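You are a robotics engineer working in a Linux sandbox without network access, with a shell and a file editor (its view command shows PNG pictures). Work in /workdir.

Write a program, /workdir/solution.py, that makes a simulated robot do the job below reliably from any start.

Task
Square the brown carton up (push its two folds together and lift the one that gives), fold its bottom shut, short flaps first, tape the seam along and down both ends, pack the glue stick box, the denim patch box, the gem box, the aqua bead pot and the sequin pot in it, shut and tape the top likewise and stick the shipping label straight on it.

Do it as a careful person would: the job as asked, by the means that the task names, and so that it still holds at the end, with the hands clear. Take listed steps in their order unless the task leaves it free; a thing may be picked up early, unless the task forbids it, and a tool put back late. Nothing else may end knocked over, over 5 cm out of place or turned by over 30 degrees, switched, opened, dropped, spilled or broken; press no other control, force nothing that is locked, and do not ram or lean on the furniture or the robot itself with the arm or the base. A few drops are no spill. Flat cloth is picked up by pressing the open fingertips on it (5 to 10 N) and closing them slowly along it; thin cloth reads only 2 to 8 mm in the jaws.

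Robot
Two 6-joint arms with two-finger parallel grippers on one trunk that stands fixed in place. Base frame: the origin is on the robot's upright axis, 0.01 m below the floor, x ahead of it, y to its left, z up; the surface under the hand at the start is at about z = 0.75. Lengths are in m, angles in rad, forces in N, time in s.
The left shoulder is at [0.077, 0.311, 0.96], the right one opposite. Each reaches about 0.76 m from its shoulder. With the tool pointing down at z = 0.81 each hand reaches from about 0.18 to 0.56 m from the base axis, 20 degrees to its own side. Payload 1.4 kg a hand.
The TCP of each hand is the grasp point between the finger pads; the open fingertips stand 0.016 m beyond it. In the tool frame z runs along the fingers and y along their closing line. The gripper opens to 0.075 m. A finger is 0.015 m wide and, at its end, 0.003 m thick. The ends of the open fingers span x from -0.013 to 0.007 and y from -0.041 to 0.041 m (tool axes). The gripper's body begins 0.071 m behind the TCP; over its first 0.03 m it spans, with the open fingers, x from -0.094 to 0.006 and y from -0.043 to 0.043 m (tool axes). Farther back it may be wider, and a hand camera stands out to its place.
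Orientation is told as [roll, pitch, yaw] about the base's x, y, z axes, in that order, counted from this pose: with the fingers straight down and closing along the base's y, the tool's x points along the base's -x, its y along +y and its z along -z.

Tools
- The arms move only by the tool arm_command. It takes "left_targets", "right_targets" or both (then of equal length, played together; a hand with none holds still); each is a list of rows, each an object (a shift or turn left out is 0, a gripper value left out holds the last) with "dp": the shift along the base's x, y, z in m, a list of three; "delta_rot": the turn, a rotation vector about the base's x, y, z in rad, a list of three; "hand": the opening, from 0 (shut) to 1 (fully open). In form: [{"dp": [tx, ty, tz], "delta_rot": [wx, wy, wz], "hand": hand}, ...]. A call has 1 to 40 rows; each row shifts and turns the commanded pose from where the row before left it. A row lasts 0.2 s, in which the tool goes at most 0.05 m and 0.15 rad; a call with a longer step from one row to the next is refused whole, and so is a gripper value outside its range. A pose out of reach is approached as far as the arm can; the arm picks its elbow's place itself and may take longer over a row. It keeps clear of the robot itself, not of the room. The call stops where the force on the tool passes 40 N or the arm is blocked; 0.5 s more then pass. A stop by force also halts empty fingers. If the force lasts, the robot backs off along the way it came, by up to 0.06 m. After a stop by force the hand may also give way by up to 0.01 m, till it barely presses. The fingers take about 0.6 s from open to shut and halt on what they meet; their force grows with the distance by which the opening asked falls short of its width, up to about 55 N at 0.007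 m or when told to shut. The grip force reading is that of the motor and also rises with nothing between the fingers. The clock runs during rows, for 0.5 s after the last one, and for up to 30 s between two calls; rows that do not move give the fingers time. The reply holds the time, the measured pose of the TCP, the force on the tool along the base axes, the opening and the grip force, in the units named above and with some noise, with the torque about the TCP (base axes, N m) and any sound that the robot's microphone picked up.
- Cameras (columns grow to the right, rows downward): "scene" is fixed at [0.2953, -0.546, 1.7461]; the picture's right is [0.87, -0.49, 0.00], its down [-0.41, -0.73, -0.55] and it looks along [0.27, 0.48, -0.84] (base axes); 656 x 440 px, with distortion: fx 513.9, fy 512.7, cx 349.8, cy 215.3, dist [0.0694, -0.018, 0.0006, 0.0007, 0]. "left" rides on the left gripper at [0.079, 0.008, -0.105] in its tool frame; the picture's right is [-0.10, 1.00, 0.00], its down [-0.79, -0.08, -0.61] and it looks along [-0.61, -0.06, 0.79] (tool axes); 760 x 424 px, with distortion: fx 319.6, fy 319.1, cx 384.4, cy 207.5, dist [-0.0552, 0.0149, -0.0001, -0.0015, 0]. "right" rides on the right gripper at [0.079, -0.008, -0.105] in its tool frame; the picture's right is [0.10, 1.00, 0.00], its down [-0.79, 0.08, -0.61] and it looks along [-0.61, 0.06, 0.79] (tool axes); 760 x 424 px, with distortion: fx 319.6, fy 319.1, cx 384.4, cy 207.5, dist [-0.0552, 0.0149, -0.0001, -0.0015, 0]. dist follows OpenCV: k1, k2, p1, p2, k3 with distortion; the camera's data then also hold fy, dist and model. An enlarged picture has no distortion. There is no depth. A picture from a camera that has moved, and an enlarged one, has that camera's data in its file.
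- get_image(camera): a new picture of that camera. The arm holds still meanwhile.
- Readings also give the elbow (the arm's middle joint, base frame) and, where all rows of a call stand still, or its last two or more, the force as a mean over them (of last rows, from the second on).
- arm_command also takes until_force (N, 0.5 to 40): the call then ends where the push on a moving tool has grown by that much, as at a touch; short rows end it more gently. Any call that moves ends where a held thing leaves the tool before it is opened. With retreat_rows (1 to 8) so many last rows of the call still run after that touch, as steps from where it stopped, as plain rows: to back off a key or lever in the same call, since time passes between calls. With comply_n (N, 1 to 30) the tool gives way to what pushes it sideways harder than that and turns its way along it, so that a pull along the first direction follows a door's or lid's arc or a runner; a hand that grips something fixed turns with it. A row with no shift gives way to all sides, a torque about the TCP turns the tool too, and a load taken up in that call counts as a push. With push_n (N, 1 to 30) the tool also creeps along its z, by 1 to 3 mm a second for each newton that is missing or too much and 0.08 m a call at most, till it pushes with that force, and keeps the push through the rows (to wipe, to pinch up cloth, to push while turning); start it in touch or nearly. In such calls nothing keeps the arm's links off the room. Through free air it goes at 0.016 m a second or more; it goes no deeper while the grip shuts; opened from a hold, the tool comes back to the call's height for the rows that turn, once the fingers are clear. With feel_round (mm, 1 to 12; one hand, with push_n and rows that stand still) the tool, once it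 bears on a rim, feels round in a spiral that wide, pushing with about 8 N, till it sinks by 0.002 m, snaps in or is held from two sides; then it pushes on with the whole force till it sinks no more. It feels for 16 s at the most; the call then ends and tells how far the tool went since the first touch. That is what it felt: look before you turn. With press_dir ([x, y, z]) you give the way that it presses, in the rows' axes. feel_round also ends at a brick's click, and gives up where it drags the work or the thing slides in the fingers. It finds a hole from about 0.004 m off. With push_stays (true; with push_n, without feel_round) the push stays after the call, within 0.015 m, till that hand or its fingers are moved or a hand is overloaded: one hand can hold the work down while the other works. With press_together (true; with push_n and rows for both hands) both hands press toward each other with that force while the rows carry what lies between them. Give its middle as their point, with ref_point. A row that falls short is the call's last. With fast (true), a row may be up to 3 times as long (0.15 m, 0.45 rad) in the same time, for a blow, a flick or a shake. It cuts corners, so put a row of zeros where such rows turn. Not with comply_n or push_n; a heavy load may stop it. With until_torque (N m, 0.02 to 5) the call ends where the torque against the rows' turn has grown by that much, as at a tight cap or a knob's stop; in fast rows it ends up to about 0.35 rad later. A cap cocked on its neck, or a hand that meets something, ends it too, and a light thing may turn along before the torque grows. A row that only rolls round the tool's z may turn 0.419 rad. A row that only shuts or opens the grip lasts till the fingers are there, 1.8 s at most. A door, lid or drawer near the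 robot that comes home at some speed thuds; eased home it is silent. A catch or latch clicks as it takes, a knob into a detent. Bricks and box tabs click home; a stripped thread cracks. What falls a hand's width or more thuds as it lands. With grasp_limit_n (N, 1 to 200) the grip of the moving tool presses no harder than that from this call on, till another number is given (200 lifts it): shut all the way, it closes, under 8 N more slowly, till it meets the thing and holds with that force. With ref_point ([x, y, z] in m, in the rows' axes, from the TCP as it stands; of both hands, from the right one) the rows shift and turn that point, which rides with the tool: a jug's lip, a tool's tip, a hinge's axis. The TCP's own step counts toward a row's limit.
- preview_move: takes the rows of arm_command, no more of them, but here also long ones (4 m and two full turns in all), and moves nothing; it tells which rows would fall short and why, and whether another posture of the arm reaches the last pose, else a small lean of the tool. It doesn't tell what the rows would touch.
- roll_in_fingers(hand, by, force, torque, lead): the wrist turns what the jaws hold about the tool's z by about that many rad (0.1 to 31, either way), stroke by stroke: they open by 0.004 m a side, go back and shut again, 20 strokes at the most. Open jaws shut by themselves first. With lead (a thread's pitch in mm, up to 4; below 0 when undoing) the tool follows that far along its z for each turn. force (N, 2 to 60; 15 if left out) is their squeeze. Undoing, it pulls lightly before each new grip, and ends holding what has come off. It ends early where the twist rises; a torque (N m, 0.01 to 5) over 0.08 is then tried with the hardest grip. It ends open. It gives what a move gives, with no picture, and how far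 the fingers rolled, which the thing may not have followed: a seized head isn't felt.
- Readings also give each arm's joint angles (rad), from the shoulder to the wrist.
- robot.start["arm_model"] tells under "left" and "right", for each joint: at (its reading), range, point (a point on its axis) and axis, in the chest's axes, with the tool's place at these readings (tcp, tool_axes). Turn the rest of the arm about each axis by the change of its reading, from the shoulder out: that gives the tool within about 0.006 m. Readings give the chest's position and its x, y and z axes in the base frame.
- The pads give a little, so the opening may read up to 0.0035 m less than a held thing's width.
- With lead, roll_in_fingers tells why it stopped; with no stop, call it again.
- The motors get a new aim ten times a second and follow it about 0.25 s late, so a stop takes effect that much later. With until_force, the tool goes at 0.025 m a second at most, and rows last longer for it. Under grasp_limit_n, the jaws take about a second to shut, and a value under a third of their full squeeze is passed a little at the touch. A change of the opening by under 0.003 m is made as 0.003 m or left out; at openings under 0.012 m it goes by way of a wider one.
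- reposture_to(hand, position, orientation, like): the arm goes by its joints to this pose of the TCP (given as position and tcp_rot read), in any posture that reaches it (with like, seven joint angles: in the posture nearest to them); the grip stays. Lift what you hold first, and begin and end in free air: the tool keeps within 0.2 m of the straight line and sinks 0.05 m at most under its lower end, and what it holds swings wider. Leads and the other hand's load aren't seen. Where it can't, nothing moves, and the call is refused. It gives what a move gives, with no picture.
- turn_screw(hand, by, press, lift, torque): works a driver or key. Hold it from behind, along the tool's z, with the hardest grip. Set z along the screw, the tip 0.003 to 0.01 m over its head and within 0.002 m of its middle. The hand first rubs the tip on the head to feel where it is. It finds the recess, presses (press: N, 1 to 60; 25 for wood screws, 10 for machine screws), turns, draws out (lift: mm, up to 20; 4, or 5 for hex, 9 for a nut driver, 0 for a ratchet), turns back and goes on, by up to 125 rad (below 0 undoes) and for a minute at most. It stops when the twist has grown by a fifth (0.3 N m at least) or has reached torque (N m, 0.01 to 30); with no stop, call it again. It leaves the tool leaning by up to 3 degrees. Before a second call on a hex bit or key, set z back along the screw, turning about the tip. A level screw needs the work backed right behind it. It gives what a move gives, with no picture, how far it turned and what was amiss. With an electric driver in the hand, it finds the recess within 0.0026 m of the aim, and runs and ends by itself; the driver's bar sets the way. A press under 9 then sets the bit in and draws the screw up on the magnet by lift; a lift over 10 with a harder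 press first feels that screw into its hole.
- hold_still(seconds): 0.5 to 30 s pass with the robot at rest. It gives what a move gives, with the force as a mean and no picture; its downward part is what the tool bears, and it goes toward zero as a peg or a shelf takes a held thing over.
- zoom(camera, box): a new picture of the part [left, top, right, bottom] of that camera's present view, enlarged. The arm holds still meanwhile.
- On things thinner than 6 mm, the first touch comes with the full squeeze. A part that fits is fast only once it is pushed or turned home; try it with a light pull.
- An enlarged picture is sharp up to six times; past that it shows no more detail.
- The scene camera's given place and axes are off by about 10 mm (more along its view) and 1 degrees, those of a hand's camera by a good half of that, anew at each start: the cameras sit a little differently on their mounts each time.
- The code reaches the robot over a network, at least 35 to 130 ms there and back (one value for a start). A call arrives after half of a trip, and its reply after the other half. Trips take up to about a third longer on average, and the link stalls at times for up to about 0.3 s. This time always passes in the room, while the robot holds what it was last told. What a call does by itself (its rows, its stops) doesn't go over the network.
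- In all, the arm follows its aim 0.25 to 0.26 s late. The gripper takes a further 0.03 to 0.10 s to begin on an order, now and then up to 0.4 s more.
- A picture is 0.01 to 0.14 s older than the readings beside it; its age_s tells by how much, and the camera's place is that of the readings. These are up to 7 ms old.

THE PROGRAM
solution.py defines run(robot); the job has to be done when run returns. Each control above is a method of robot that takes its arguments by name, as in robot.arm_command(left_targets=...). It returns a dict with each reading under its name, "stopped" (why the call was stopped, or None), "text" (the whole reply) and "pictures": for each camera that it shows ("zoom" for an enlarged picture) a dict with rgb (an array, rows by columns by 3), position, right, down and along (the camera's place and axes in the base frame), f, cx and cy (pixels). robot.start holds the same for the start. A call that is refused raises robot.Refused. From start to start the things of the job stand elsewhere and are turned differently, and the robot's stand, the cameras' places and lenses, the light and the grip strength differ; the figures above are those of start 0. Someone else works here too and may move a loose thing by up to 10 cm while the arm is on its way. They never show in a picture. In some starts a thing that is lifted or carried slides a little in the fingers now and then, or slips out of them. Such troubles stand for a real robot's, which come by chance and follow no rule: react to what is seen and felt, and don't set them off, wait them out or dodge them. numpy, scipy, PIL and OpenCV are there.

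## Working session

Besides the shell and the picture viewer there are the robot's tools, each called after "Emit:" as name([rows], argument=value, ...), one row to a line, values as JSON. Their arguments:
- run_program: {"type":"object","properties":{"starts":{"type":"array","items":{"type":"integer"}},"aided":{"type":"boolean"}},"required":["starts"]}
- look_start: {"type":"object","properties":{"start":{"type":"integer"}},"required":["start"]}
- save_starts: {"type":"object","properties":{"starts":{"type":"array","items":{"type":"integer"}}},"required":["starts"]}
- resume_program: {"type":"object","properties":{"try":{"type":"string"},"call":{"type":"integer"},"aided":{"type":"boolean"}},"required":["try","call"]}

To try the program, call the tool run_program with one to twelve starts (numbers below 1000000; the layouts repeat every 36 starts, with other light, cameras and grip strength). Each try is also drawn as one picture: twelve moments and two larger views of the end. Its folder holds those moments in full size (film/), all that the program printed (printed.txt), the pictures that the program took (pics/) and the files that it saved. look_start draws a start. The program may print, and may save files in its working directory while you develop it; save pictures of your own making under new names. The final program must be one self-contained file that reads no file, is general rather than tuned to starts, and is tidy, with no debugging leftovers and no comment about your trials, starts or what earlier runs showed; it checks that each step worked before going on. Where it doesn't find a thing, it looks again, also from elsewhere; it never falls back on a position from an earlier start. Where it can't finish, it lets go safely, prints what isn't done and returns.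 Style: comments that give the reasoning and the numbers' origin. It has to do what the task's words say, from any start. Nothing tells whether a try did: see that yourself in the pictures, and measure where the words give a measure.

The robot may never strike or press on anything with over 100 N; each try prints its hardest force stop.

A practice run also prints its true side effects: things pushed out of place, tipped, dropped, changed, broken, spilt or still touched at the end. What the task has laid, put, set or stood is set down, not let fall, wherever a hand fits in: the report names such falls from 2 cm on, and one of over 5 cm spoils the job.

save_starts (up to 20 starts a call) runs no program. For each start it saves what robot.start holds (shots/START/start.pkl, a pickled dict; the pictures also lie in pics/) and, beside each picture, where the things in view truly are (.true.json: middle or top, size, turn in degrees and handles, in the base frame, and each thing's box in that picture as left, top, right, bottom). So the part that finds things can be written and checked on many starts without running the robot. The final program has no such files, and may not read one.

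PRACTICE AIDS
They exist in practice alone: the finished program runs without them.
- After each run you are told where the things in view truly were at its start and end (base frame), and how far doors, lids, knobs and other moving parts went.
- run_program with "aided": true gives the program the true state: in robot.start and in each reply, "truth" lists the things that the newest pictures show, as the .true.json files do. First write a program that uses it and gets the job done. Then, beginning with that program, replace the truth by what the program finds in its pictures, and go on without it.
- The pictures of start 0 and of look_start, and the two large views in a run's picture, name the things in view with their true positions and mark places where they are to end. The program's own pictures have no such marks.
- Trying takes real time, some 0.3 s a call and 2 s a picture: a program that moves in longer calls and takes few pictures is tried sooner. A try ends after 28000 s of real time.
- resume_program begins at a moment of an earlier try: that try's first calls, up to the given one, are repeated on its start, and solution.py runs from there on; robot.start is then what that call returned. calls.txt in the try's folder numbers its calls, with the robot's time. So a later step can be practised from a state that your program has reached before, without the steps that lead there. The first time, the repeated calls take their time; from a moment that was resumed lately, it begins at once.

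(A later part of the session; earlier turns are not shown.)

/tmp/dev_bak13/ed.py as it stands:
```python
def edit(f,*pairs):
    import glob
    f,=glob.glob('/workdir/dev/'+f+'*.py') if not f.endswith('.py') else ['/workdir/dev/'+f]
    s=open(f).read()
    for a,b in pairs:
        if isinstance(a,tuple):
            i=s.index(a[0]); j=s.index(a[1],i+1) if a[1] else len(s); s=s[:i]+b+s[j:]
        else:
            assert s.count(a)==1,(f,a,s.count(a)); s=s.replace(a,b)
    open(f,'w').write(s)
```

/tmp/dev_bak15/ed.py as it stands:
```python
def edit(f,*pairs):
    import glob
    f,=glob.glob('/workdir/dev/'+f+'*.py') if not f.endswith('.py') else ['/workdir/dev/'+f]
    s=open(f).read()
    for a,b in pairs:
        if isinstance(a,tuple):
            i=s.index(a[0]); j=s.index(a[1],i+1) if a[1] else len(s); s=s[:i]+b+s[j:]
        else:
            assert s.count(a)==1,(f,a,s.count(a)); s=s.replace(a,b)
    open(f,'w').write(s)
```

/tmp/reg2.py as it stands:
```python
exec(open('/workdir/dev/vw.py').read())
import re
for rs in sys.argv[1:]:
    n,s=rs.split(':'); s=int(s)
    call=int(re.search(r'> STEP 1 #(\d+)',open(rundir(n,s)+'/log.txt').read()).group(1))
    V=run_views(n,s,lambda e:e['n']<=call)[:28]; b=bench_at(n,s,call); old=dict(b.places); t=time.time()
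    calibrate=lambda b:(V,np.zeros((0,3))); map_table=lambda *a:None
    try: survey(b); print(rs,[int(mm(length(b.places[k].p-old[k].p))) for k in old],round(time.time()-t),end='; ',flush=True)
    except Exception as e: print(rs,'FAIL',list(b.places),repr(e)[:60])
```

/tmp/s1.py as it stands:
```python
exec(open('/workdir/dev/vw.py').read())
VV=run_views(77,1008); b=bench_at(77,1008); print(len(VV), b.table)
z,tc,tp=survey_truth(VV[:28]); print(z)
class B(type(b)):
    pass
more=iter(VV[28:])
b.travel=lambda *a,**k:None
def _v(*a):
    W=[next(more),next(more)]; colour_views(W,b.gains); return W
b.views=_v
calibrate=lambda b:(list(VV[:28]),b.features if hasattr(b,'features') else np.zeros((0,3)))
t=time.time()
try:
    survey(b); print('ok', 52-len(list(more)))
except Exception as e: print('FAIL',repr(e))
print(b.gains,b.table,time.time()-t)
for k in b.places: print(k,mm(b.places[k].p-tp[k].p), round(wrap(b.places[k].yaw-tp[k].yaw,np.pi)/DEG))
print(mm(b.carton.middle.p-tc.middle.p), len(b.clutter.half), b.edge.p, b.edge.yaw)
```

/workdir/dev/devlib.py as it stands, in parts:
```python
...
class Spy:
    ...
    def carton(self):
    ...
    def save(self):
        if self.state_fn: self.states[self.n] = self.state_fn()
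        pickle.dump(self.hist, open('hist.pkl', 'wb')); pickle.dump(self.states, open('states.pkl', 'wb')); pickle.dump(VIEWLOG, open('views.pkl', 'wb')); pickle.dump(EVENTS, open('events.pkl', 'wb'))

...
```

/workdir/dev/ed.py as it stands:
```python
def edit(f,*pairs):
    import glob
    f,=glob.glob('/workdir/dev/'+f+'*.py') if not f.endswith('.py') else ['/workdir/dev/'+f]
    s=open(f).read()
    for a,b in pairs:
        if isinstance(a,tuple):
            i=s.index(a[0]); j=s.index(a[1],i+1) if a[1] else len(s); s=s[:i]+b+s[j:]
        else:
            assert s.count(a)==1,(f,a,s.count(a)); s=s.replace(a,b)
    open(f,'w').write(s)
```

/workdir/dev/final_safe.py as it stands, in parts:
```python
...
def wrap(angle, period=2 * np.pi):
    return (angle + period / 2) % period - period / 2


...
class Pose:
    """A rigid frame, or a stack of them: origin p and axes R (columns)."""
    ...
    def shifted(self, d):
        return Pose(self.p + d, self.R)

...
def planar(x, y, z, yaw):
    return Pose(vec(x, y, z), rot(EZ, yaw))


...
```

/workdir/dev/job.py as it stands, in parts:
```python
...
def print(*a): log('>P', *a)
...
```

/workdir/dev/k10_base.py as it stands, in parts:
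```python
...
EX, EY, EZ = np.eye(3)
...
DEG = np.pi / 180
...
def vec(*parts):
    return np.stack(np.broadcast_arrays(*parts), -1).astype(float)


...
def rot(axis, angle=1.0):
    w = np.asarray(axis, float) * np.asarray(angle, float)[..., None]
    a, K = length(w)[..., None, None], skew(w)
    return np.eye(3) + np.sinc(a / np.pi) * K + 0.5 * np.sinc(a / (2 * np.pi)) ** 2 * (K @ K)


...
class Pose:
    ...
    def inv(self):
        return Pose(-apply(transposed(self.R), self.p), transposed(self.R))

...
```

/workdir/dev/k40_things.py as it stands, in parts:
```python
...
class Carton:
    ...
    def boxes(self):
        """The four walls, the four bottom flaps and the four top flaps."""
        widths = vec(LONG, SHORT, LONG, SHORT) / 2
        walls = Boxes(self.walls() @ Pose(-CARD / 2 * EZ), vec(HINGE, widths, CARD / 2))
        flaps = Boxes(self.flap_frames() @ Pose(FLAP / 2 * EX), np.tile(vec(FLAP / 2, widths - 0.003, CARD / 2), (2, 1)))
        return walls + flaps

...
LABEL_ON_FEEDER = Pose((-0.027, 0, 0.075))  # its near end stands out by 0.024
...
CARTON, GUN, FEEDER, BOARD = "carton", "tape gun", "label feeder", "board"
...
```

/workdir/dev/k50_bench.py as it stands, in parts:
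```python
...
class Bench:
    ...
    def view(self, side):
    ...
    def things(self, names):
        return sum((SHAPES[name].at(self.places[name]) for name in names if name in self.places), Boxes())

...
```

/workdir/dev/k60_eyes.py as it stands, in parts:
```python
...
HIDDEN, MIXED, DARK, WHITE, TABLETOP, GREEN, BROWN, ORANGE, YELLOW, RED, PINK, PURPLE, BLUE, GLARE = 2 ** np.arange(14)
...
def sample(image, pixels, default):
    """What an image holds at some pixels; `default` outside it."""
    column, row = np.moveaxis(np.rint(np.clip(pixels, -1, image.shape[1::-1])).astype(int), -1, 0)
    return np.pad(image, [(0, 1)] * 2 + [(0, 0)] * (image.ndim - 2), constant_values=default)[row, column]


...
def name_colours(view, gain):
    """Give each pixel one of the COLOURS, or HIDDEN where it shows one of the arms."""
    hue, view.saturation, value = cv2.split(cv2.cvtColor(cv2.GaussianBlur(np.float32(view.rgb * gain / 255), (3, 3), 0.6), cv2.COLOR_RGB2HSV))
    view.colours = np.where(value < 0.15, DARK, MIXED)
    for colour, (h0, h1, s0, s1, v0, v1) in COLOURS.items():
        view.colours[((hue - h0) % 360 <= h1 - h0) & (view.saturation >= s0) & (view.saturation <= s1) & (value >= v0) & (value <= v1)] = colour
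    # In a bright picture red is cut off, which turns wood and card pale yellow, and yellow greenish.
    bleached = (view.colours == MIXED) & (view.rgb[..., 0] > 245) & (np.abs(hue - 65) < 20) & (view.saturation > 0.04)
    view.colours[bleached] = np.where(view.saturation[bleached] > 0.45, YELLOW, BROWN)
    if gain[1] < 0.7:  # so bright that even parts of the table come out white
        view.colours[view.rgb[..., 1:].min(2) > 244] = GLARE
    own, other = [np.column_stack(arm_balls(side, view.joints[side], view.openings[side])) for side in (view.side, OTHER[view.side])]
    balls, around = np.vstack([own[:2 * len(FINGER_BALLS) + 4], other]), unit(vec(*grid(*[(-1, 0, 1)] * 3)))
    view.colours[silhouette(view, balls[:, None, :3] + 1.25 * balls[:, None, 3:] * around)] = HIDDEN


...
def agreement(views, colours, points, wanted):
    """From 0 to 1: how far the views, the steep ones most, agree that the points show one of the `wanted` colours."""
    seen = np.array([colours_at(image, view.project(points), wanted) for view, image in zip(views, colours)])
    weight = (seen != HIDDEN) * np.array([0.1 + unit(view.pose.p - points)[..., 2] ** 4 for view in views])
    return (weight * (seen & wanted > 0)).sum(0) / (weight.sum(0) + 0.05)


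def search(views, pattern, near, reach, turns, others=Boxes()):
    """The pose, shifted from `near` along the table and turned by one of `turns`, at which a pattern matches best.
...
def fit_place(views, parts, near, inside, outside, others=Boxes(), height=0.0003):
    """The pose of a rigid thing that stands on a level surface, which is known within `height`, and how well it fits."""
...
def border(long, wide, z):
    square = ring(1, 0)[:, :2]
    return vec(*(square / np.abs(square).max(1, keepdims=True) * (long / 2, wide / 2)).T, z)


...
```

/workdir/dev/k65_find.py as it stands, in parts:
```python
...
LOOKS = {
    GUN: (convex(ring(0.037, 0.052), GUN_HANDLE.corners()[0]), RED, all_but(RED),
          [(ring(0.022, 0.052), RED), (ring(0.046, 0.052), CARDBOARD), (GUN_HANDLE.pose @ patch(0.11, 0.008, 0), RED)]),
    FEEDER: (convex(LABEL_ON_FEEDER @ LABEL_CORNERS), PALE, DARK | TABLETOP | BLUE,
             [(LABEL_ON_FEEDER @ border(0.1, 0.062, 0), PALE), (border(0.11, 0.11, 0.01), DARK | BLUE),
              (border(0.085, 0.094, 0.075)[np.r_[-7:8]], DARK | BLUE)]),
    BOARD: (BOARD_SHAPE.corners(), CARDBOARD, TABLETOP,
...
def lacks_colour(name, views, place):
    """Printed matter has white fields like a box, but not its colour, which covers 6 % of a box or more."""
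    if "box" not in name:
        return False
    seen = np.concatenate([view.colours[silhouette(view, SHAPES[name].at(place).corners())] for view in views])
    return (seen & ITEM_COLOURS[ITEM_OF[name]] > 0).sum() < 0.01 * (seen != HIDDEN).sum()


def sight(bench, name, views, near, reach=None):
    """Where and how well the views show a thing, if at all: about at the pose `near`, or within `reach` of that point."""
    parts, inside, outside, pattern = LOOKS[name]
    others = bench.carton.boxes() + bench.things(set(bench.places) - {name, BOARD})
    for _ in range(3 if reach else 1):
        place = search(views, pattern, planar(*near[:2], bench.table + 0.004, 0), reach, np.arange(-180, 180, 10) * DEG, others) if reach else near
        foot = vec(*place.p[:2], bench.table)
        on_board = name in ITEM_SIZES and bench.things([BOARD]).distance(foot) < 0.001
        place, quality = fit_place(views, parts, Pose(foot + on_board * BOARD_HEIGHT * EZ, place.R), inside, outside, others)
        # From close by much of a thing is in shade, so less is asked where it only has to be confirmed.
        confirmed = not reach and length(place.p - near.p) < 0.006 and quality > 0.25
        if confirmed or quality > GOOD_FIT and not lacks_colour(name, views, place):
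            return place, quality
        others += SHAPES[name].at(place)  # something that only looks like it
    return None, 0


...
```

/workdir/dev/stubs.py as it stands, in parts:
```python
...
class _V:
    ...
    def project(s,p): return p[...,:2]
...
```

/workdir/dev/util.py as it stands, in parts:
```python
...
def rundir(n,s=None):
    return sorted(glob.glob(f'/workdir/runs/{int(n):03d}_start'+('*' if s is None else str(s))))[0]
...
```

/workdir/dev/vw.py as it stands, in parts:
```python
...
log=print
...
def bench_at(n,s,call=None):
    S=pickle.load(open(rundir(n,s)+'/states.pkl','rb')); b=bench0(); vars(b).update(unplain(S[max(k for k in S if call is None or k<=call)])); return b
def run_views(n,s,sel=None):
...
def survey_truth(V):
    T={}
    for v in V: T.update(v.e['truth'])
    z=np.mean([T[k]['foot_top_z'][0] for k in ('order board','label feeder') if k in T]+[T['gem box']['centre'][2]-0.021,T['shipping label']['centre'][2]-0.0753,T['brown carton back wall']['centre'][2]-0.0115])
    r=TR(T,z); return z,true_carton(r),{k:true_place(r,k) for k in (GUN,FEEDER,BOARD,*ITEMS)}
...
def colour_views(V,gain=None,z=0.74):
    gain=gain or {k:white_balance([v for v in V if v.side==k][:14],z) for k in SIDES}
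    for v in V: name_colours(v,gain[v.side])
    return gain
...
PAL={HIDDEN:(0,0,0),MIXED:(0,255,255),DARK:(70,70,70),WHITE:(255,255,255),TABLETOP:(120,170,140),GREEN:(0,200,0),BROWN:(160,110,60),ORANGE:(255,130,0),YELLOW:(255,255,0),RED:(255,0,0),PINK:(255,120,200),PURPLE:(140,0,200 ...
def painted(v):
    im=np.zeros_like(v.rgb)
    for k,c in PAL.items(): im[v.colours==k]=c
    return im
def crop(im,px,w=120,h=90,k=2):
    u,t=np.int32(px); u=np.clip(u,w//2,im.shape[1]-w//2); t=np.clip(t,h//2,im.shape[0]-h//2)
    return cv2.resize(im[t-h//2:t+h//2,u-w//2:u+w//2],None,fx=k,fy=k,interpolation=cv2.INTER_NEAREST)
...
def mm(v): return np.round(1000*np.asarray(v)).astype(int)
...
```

```bash
cd /workdir && cat > /tmp/s3.py <<'E'
exec(open('/workdir/dev/vw.py').read())
PAL[GLARE]=(255,220,255)
import re
n,s='073',112
call=int(re.search(r'> STEP 1 #(\d+)',open(rundir(n,s)+'/log.txt').read()).group(1))
V=run_views(n,s,lambda e:e['n']<=call); print(len(V)); V=V[:28]; b=bench_at(n,s,call); old=dict(b.places)
print(b.gains)
g=colour_views(V,None,b.table); print(g)
P=old[FEEDER]
b.places={GUN:old[GUN]}
parts,inside,outside,pattern=LOOKS[FEEDER]
others=b.carton.boxes()+b.things([GUN])
pl=search(V,pattern,planar(0.5,0,b.table+0.004,0),0.7,np.arange(-180,180,10)*DEG,others); print(mm(pl.p),pl.yaw/DEG)
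for q in (pl,P):
    r,ql=fit_place(V,parts,Pose(vec(*q.p[:2],b.table),q.R),inside,outside,others); print(mm(r.p),r.yaw/DEG,ql,[round(float(agreement(V,[v.colours for v in V],r@pts,w).mean()),2) for pts,w in pattern])
ims=[]
for v in V:
    px=v.project(P.p+0.05*EZ)
    if 40<px[0]<720 and 30<px[1]<400: ims.append(np.vstack([crop(v.rgb,px,150,120,1),crop(painted(v),px,150,120,1)]))
print(len(ims))
from PIL import Image
Image.fromarray(np.hstack(ims[:8])).save('dev/m.png')
E
python3 /tmp/s3.py; grep -n "FEEDER" dev/k40_things.py dev/k90_label.py | cut -c1-220
```

```text
28
{'left': array([1.   , 0.93 , 0.904]), 'right': array([1.168, 1.088, 1.068])}
{'left': array([1.016, 0.947, 0.916]), 'right': array([1.202, 1.111, 1.092])}
[ 720 -415  735] 170.0
[ 725 -415  731] 172.2376167857518 0.5718390804597702 [0.91, 0.42, 0.49]
[ 779 -422  731] -7.499908399763308 0.5804597701149425 [0.9, 0.69, 0.25]
13
dev/k40_things.py:101:LABEL_ON_FEEDER = Pose((-0.027, 0, 0.075))  # its near end stands out by 0.024
dev/k40_things.py:102:FEEDER_SHAPE = Boxes.spanning((-0.06, 0.06, -0.059, 0.059, 0, 0.076), (-0.085, -0.06, -0.04, 0.04, 0.072, 0.076))
dev/k40_things.py:105:CARTON, GUN, FEEDER, BOARD = "carton", "tape gun", "label feeder", "board"
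dev/k40_things.py:112:SHAPES = {GUN: GUN_SHAPE, FEEDER: FEEDER_SHAPE, BOARD: BOARD_SHAPE,
dev/k90_label.py:33:    taking, plans = bench.places[FEEDER] @ LABEL_ON_FEEDER @ pitched @ Pose(-TIP), []
dev/k90_label.py:37:        plans.append(bench.weigh({RIGHT: (strokes, 2 * slant**2)}, {RIGHT: 0.012}, touched=(CARTON, FEEDER), alone=True))
dev/k90_label.py:59:    tips = (bench.places[FEEDER] @ LABEL_ON_FEEDER).inv() @ hand @ Pose(TIP)
dev/k90_label.py:77:        label = bench.places[FEEDER] @ LABEL_ON_FEEDER
dev/k90_label.py:79:        place, quality = fit_place(views, LOOKS[FEEDER][0], bench.places[FEEDER], *LOOKS[FEEDER][1:3], height=0.004)
dev/k90_label.py:83:        if not locate(bench, [FEEDER], views, label.p, 0.15):
dev/k90_label.py:84:            find(bench, FEEDER, label.p)
dev/k90_label.py:89:    arms, label = bench.arms, bench.places[FEEDER] @ LABEL_ON_FEEDER
dev/k90_label.py:124:        bench.places[FEEDER] = measure_feeder(bench)
dev/k90_label.py:128:            bench.places[FEEDER] = measure_feeder(bench)
```

View /workdir/dev/m.png

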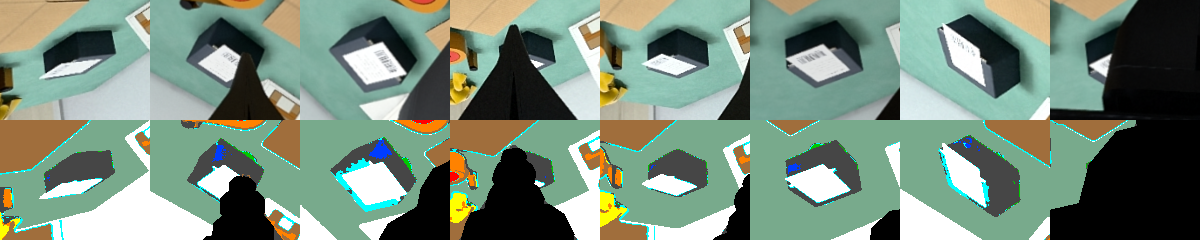

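```bash
cd /workdir && cat > /tmp/s4.py <<'E'
exec(open('/workdir/dev/vw.py').read())
import re
for d in sorted(sum([glob.glob(f'/workdir/runs/{r}_start*') for r in sys.argv[1:]],[])):
    n,s=os.path.basename(d).split('_start'); s=int(s)
    m=re.search(r'> STEP 1 #(\d+)',open(d+'/log.txt').read())
    if not m: continue
    call=int(m.group(1))
    try: V=run_views(n,s,lambda e:e['n']<=call)[:28]
    except Exception as e: print(n,s,'x',end=' | '); continue
    b=bench_at(n,s,call); colour_views(V,b.gains); P=b.places[FEEDER]
    Rv=P@LABEL_ON_FEEDER@Pose(R=rot(EZ,np.pi))@LABEL_ON_FEEDER.inv()
    pat=LOOKS[FEEDER][3]; out=[]
    for extra in (0,MIXED):
        sc=[np.prod([0.05+agreement(V,[v.colours for v in V],r@pts,w|(extra if i else 0)).mean() for i,(pts,w) in enumerate(pat)]) for r in (P,Rv)]
        out.append(round(float(sc[0]/sc[1]),1))
    print(s,round(P.yaw/DEG),*out,end=' | ',flush=True)
E
python3 /tmp/s4.py 069 070 > /tmp/o1 & python3 /tmp/s4.py 072 073 >/tmp/o2; wait; cat /tmp/o1 /tmp/o2
```

```text
36 1 2.3 2.1 | 38 3 2.3 2.1 | 39 0 2.6 2.5 | 40 -7 1.3 1.4 | 41 -9 1.8 1.7 | 42 -2 2.1 1.9 | 44 3 2.7 2.7 | 46 -5 3.5 3.1 | 48 7 2.5 2.3 | 49 -4 2.6 2.4 | 51 2 2.8 2.5 | 52 6 2.7 2.6 | 54 0 2.0 1.9 | 55 -6 1.8 1.7 | 56 10 2.3 2.1 | 60 1 1.8 1.8 | 61 -2 1.8 1.7 | 62 -6 2.2 2.1 | 63 -2 2.7 2.4 | 64 3 2.2 2.0 | 67 2 1.9 1.9 | 68 -10 1.7 1.6 | 69 16 2.5 2.5 | 70 16 1.9 1.8 | 37 -21 2.5 2.3 | 43 -11 2.2 2.0 | 45 -13 2.7 2.5 | 50 -3 2.6 2.4 | 56 10 2.2 2.0 | 57 3 2.4 2.3 | 60 1 1.7 1.7 | 63 -2 3.0 2.7 | 66 -12 2.5 2.5 | 67 2 2.0 1.9 | 69 16 2.6 2.5 | 71 -8 2.8 2.7 | 100 3 2.0 1.9 | 101 -4 2.0 1.9 | 103 2 1.7 1.7 | 104 -10 1.7 1.6 | 106 16 1.9 1.8 | 112 -7 1.2 1.5 | 113 -8 2.0 1.9 | 117 -13 2.6 2.3 | 119 6 2.6 2.5 | 125 6 2.2 1.9 | 130 2 2.1 2.1 | 131 5 1.6 1.6 | 
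```

```bash
cd /workdir && python3 - <<'E'
exec(open('/workdir/dev/ed.py').read())
edit('k65',("(border(0.085, 0.094, 0.075)[np.r_[-7:8]], DARK | BLUE)","(border(0.085, 0.094, 0.075)[np.r_[-7:8]], DARK | BLUE | MIXED)"),
("""    for _ in range(3 if reach else 1):
        place = search(views, pattern, planar(*near[:2], bench.table + 0.004, 0), reach, np.arange(-180, 180, 10) * DEG, others) if reach else near
""","""    turns = np.arange(-180, 180, 10) * DEG / (2 if name == FEEDER else 1)  # a feeder faces whoever works at it
    for _ in range(3 if reach else 1):
        place = search(views, pattern, planar(*near[:2], bench.table + 0.004, 0), reach, turns, others) if reach else near
"""))
E
cat > /tmp/s5.py <<'E'
exec(open('/workdir/dev/vw.py').read())
PAL[GLARE]=(255,220,255)
V=run_views(77,1008); b=bench_at(77,1008)
z,tc,tp=survey_truth(V[:28]); off=vec(-.007,.002,-.0074)
colour_views(V,{'left': vec(0.492, 0.492, 0.492), 'right': vec(0.839, 0.92 , 0.963)})
name='denim patch box'; P=tp[name].shifted(off)
b.places={k:p.shifted(off) for k,p in tp.items() if k!=name}
parts,inside,outside,pattern=LOOKS[name]
others=b.carton.boxes()+b.things(set(b.places)-{BOARD})
for W in (V[:28],V[:40],V,V[1:28:2],V[1::2]):
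    pl=search(W,pattern,planar(*b.places[BOARD].p[:2],b.table+0.004,0),0.2,np.arange(-180,180,10)*DEG,others)
    for q in (pl,P):
        r,ql=fit_place(W,parts,Pose(vec(*q.p[:2],P.p[2]),q.R),inside,outside,others); print(mm(q.p-P.p),mm(r.p-P.p),round(wrap(r.yaw-P.yaw,np.pi)/DEG),round(ql,2),lacks_colour(name,W,r),end='   ')
    print()
ims=[]
for v in V[:28]:
    px=v.project(P.p+0.02*EZ)
    if 40<px[0]<720 and 30<px[1]<400 and sample(v.colours,px,HIDDEN)!=HIDDEN: ims.append(np.vstack([crop(v.rgb,px,75,60,2),crop(painted(v),px,75,60,2)]))
print(len(ims))
from PIL import Image
Image.fromarray(np.hstack(ims[:9])).save('dev/m.png')
E
python3 /tmp/s5.py
```

```text
[ 5  0 -4] [2 3 0] 0 0.35 False   [0 0 0] [2 6 0] -1 0.34 False   
[ 5  0 -4] [1 2 0] 0 0.36 False   [0 0 0] [1 2 0] 0 0.37 False   
[ 5  0 -4] [1 3 0] 0 0.39 False   [0 0 0] [1 2 0] 0 0.38 False   
[ 5  0 -4] [2 1 0] 0 0.73 False   [0 0 0] [2 0 0] 0 0.72 False   
[ 5  0 -4] [2 1 0] 0 0.7 False   [0 0 0] [2 0 0] 0 0.7 False   
10
```

View /workdir/dev/m.png

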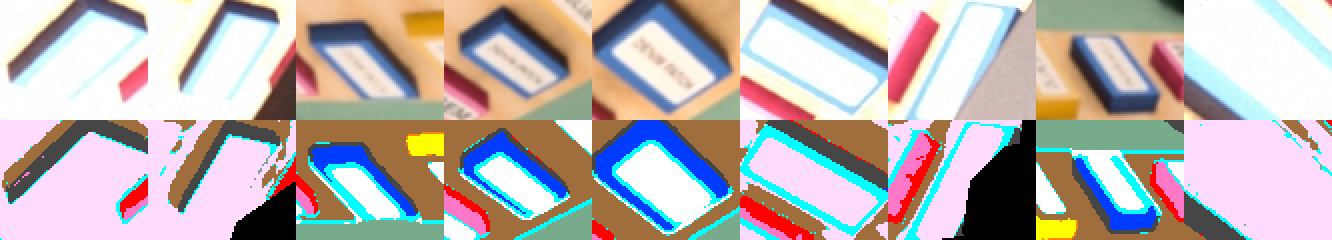

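```bash
cd /workdir && python3 - <<'E'
exec(open('/workdir/dev/ed.py').read())
edit('k60',("""    if gain[1] < 0.7:  # so bright that even parts of the table come out white
        view.colours[view.rgb[..., 1:].min(2) > 244] = GLARE
""","""    if gain[1] < 0.7:  # so bright that blue fades and even parts of the table come out white
        view.colours[(view.rgb[..., 2] > 244) & (np.abs(hue - 205) < 22) & (view.saturation > 0.14)] = BLUE
        view.colours[(view.rgb[..., 1:].min(2) > 244) & (view.saturation < 0.14)] = GLARE
"""))
E
python3 /tmp/s5.py & python3 /tmp/s1.py; wait
```

```text
[ 5  0 -4] [2 2 0] 0 0.73 False   [0 0 0] [2 2 0] 0 0.73 False   
[ 5  0 -4] [2 2 0] 0 0.71 False   [0 0 0] [1 2 0] 0 0.72 False   
[ 5  0 -4] [2 2 0] 0 0.73 False   [0 0 0] [2 2 0] 0 0.73 False   
[ 5  0 -4] [2 1 0] 0 0.73 False   [0 0 0] [2 0 0] 0 0.72 False   
[ 5  0 -4] [2 1 0] 0 0.7 False   [0 0 0] [2 0 0] 0 0.7 False   
10
52 0.7304276937436621
0.7378399999999999
ok 40
{'left': array([0.492, 0.492, 0.492]), 'right': array([0.839, 0.92 , 0.963])} 0.7304058624932386 13.0978102684021
tape gun [-3  2 -8] 0
label feeder [-11   4  -8] 1
board [-5  3 -8] -1
aqua bead pot [-8  0 -8] 38
sequin pot [-7  0 -8] 79
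gem box [-8  2 -8] -1
denim patch box [-6  4 -8] 0
glue stick box [-4  3 -8] -1
[-8  4 -7] 8 [0.315 0.    0.73 ] -0.10471975511965978
```

View /workdir/dev/m.png

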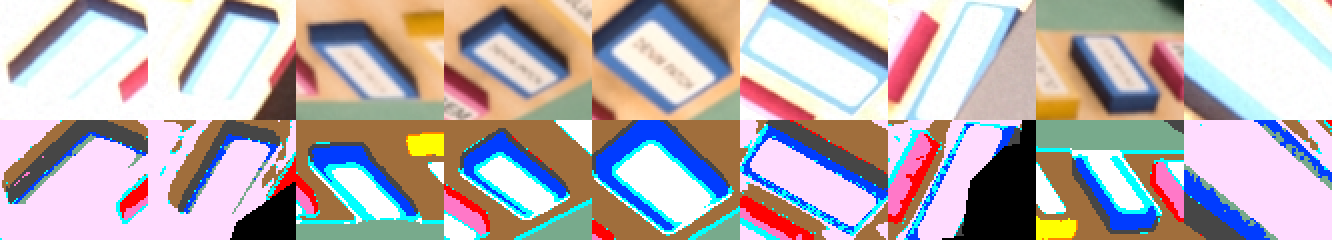

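```bash
cd /workdir && python3 /tmp/reg2.py 073:112 069:40 072:37 && dev/J "LAST=12; SUBST=False" 0 && python3 dev/dry.py 2 2>&1 | tail -3 | cut -c1-200
```

```text
073:112 [0, 1, 0, 0, 0, 0, 1, 0] 5; 069:40 [0, 0, 0, 0, 0, 0, 0, 0] 6; 072:37 [0, 0, 0, 0, 0, 0, 1, 0] 5; >P While finding the things: the carton can't be seen.
> GAVE UP 0
dry calls 1001 worst margin (np.float64(0.006), 104, 'right', array([ 0.246, -0.055,  1.148]))
```

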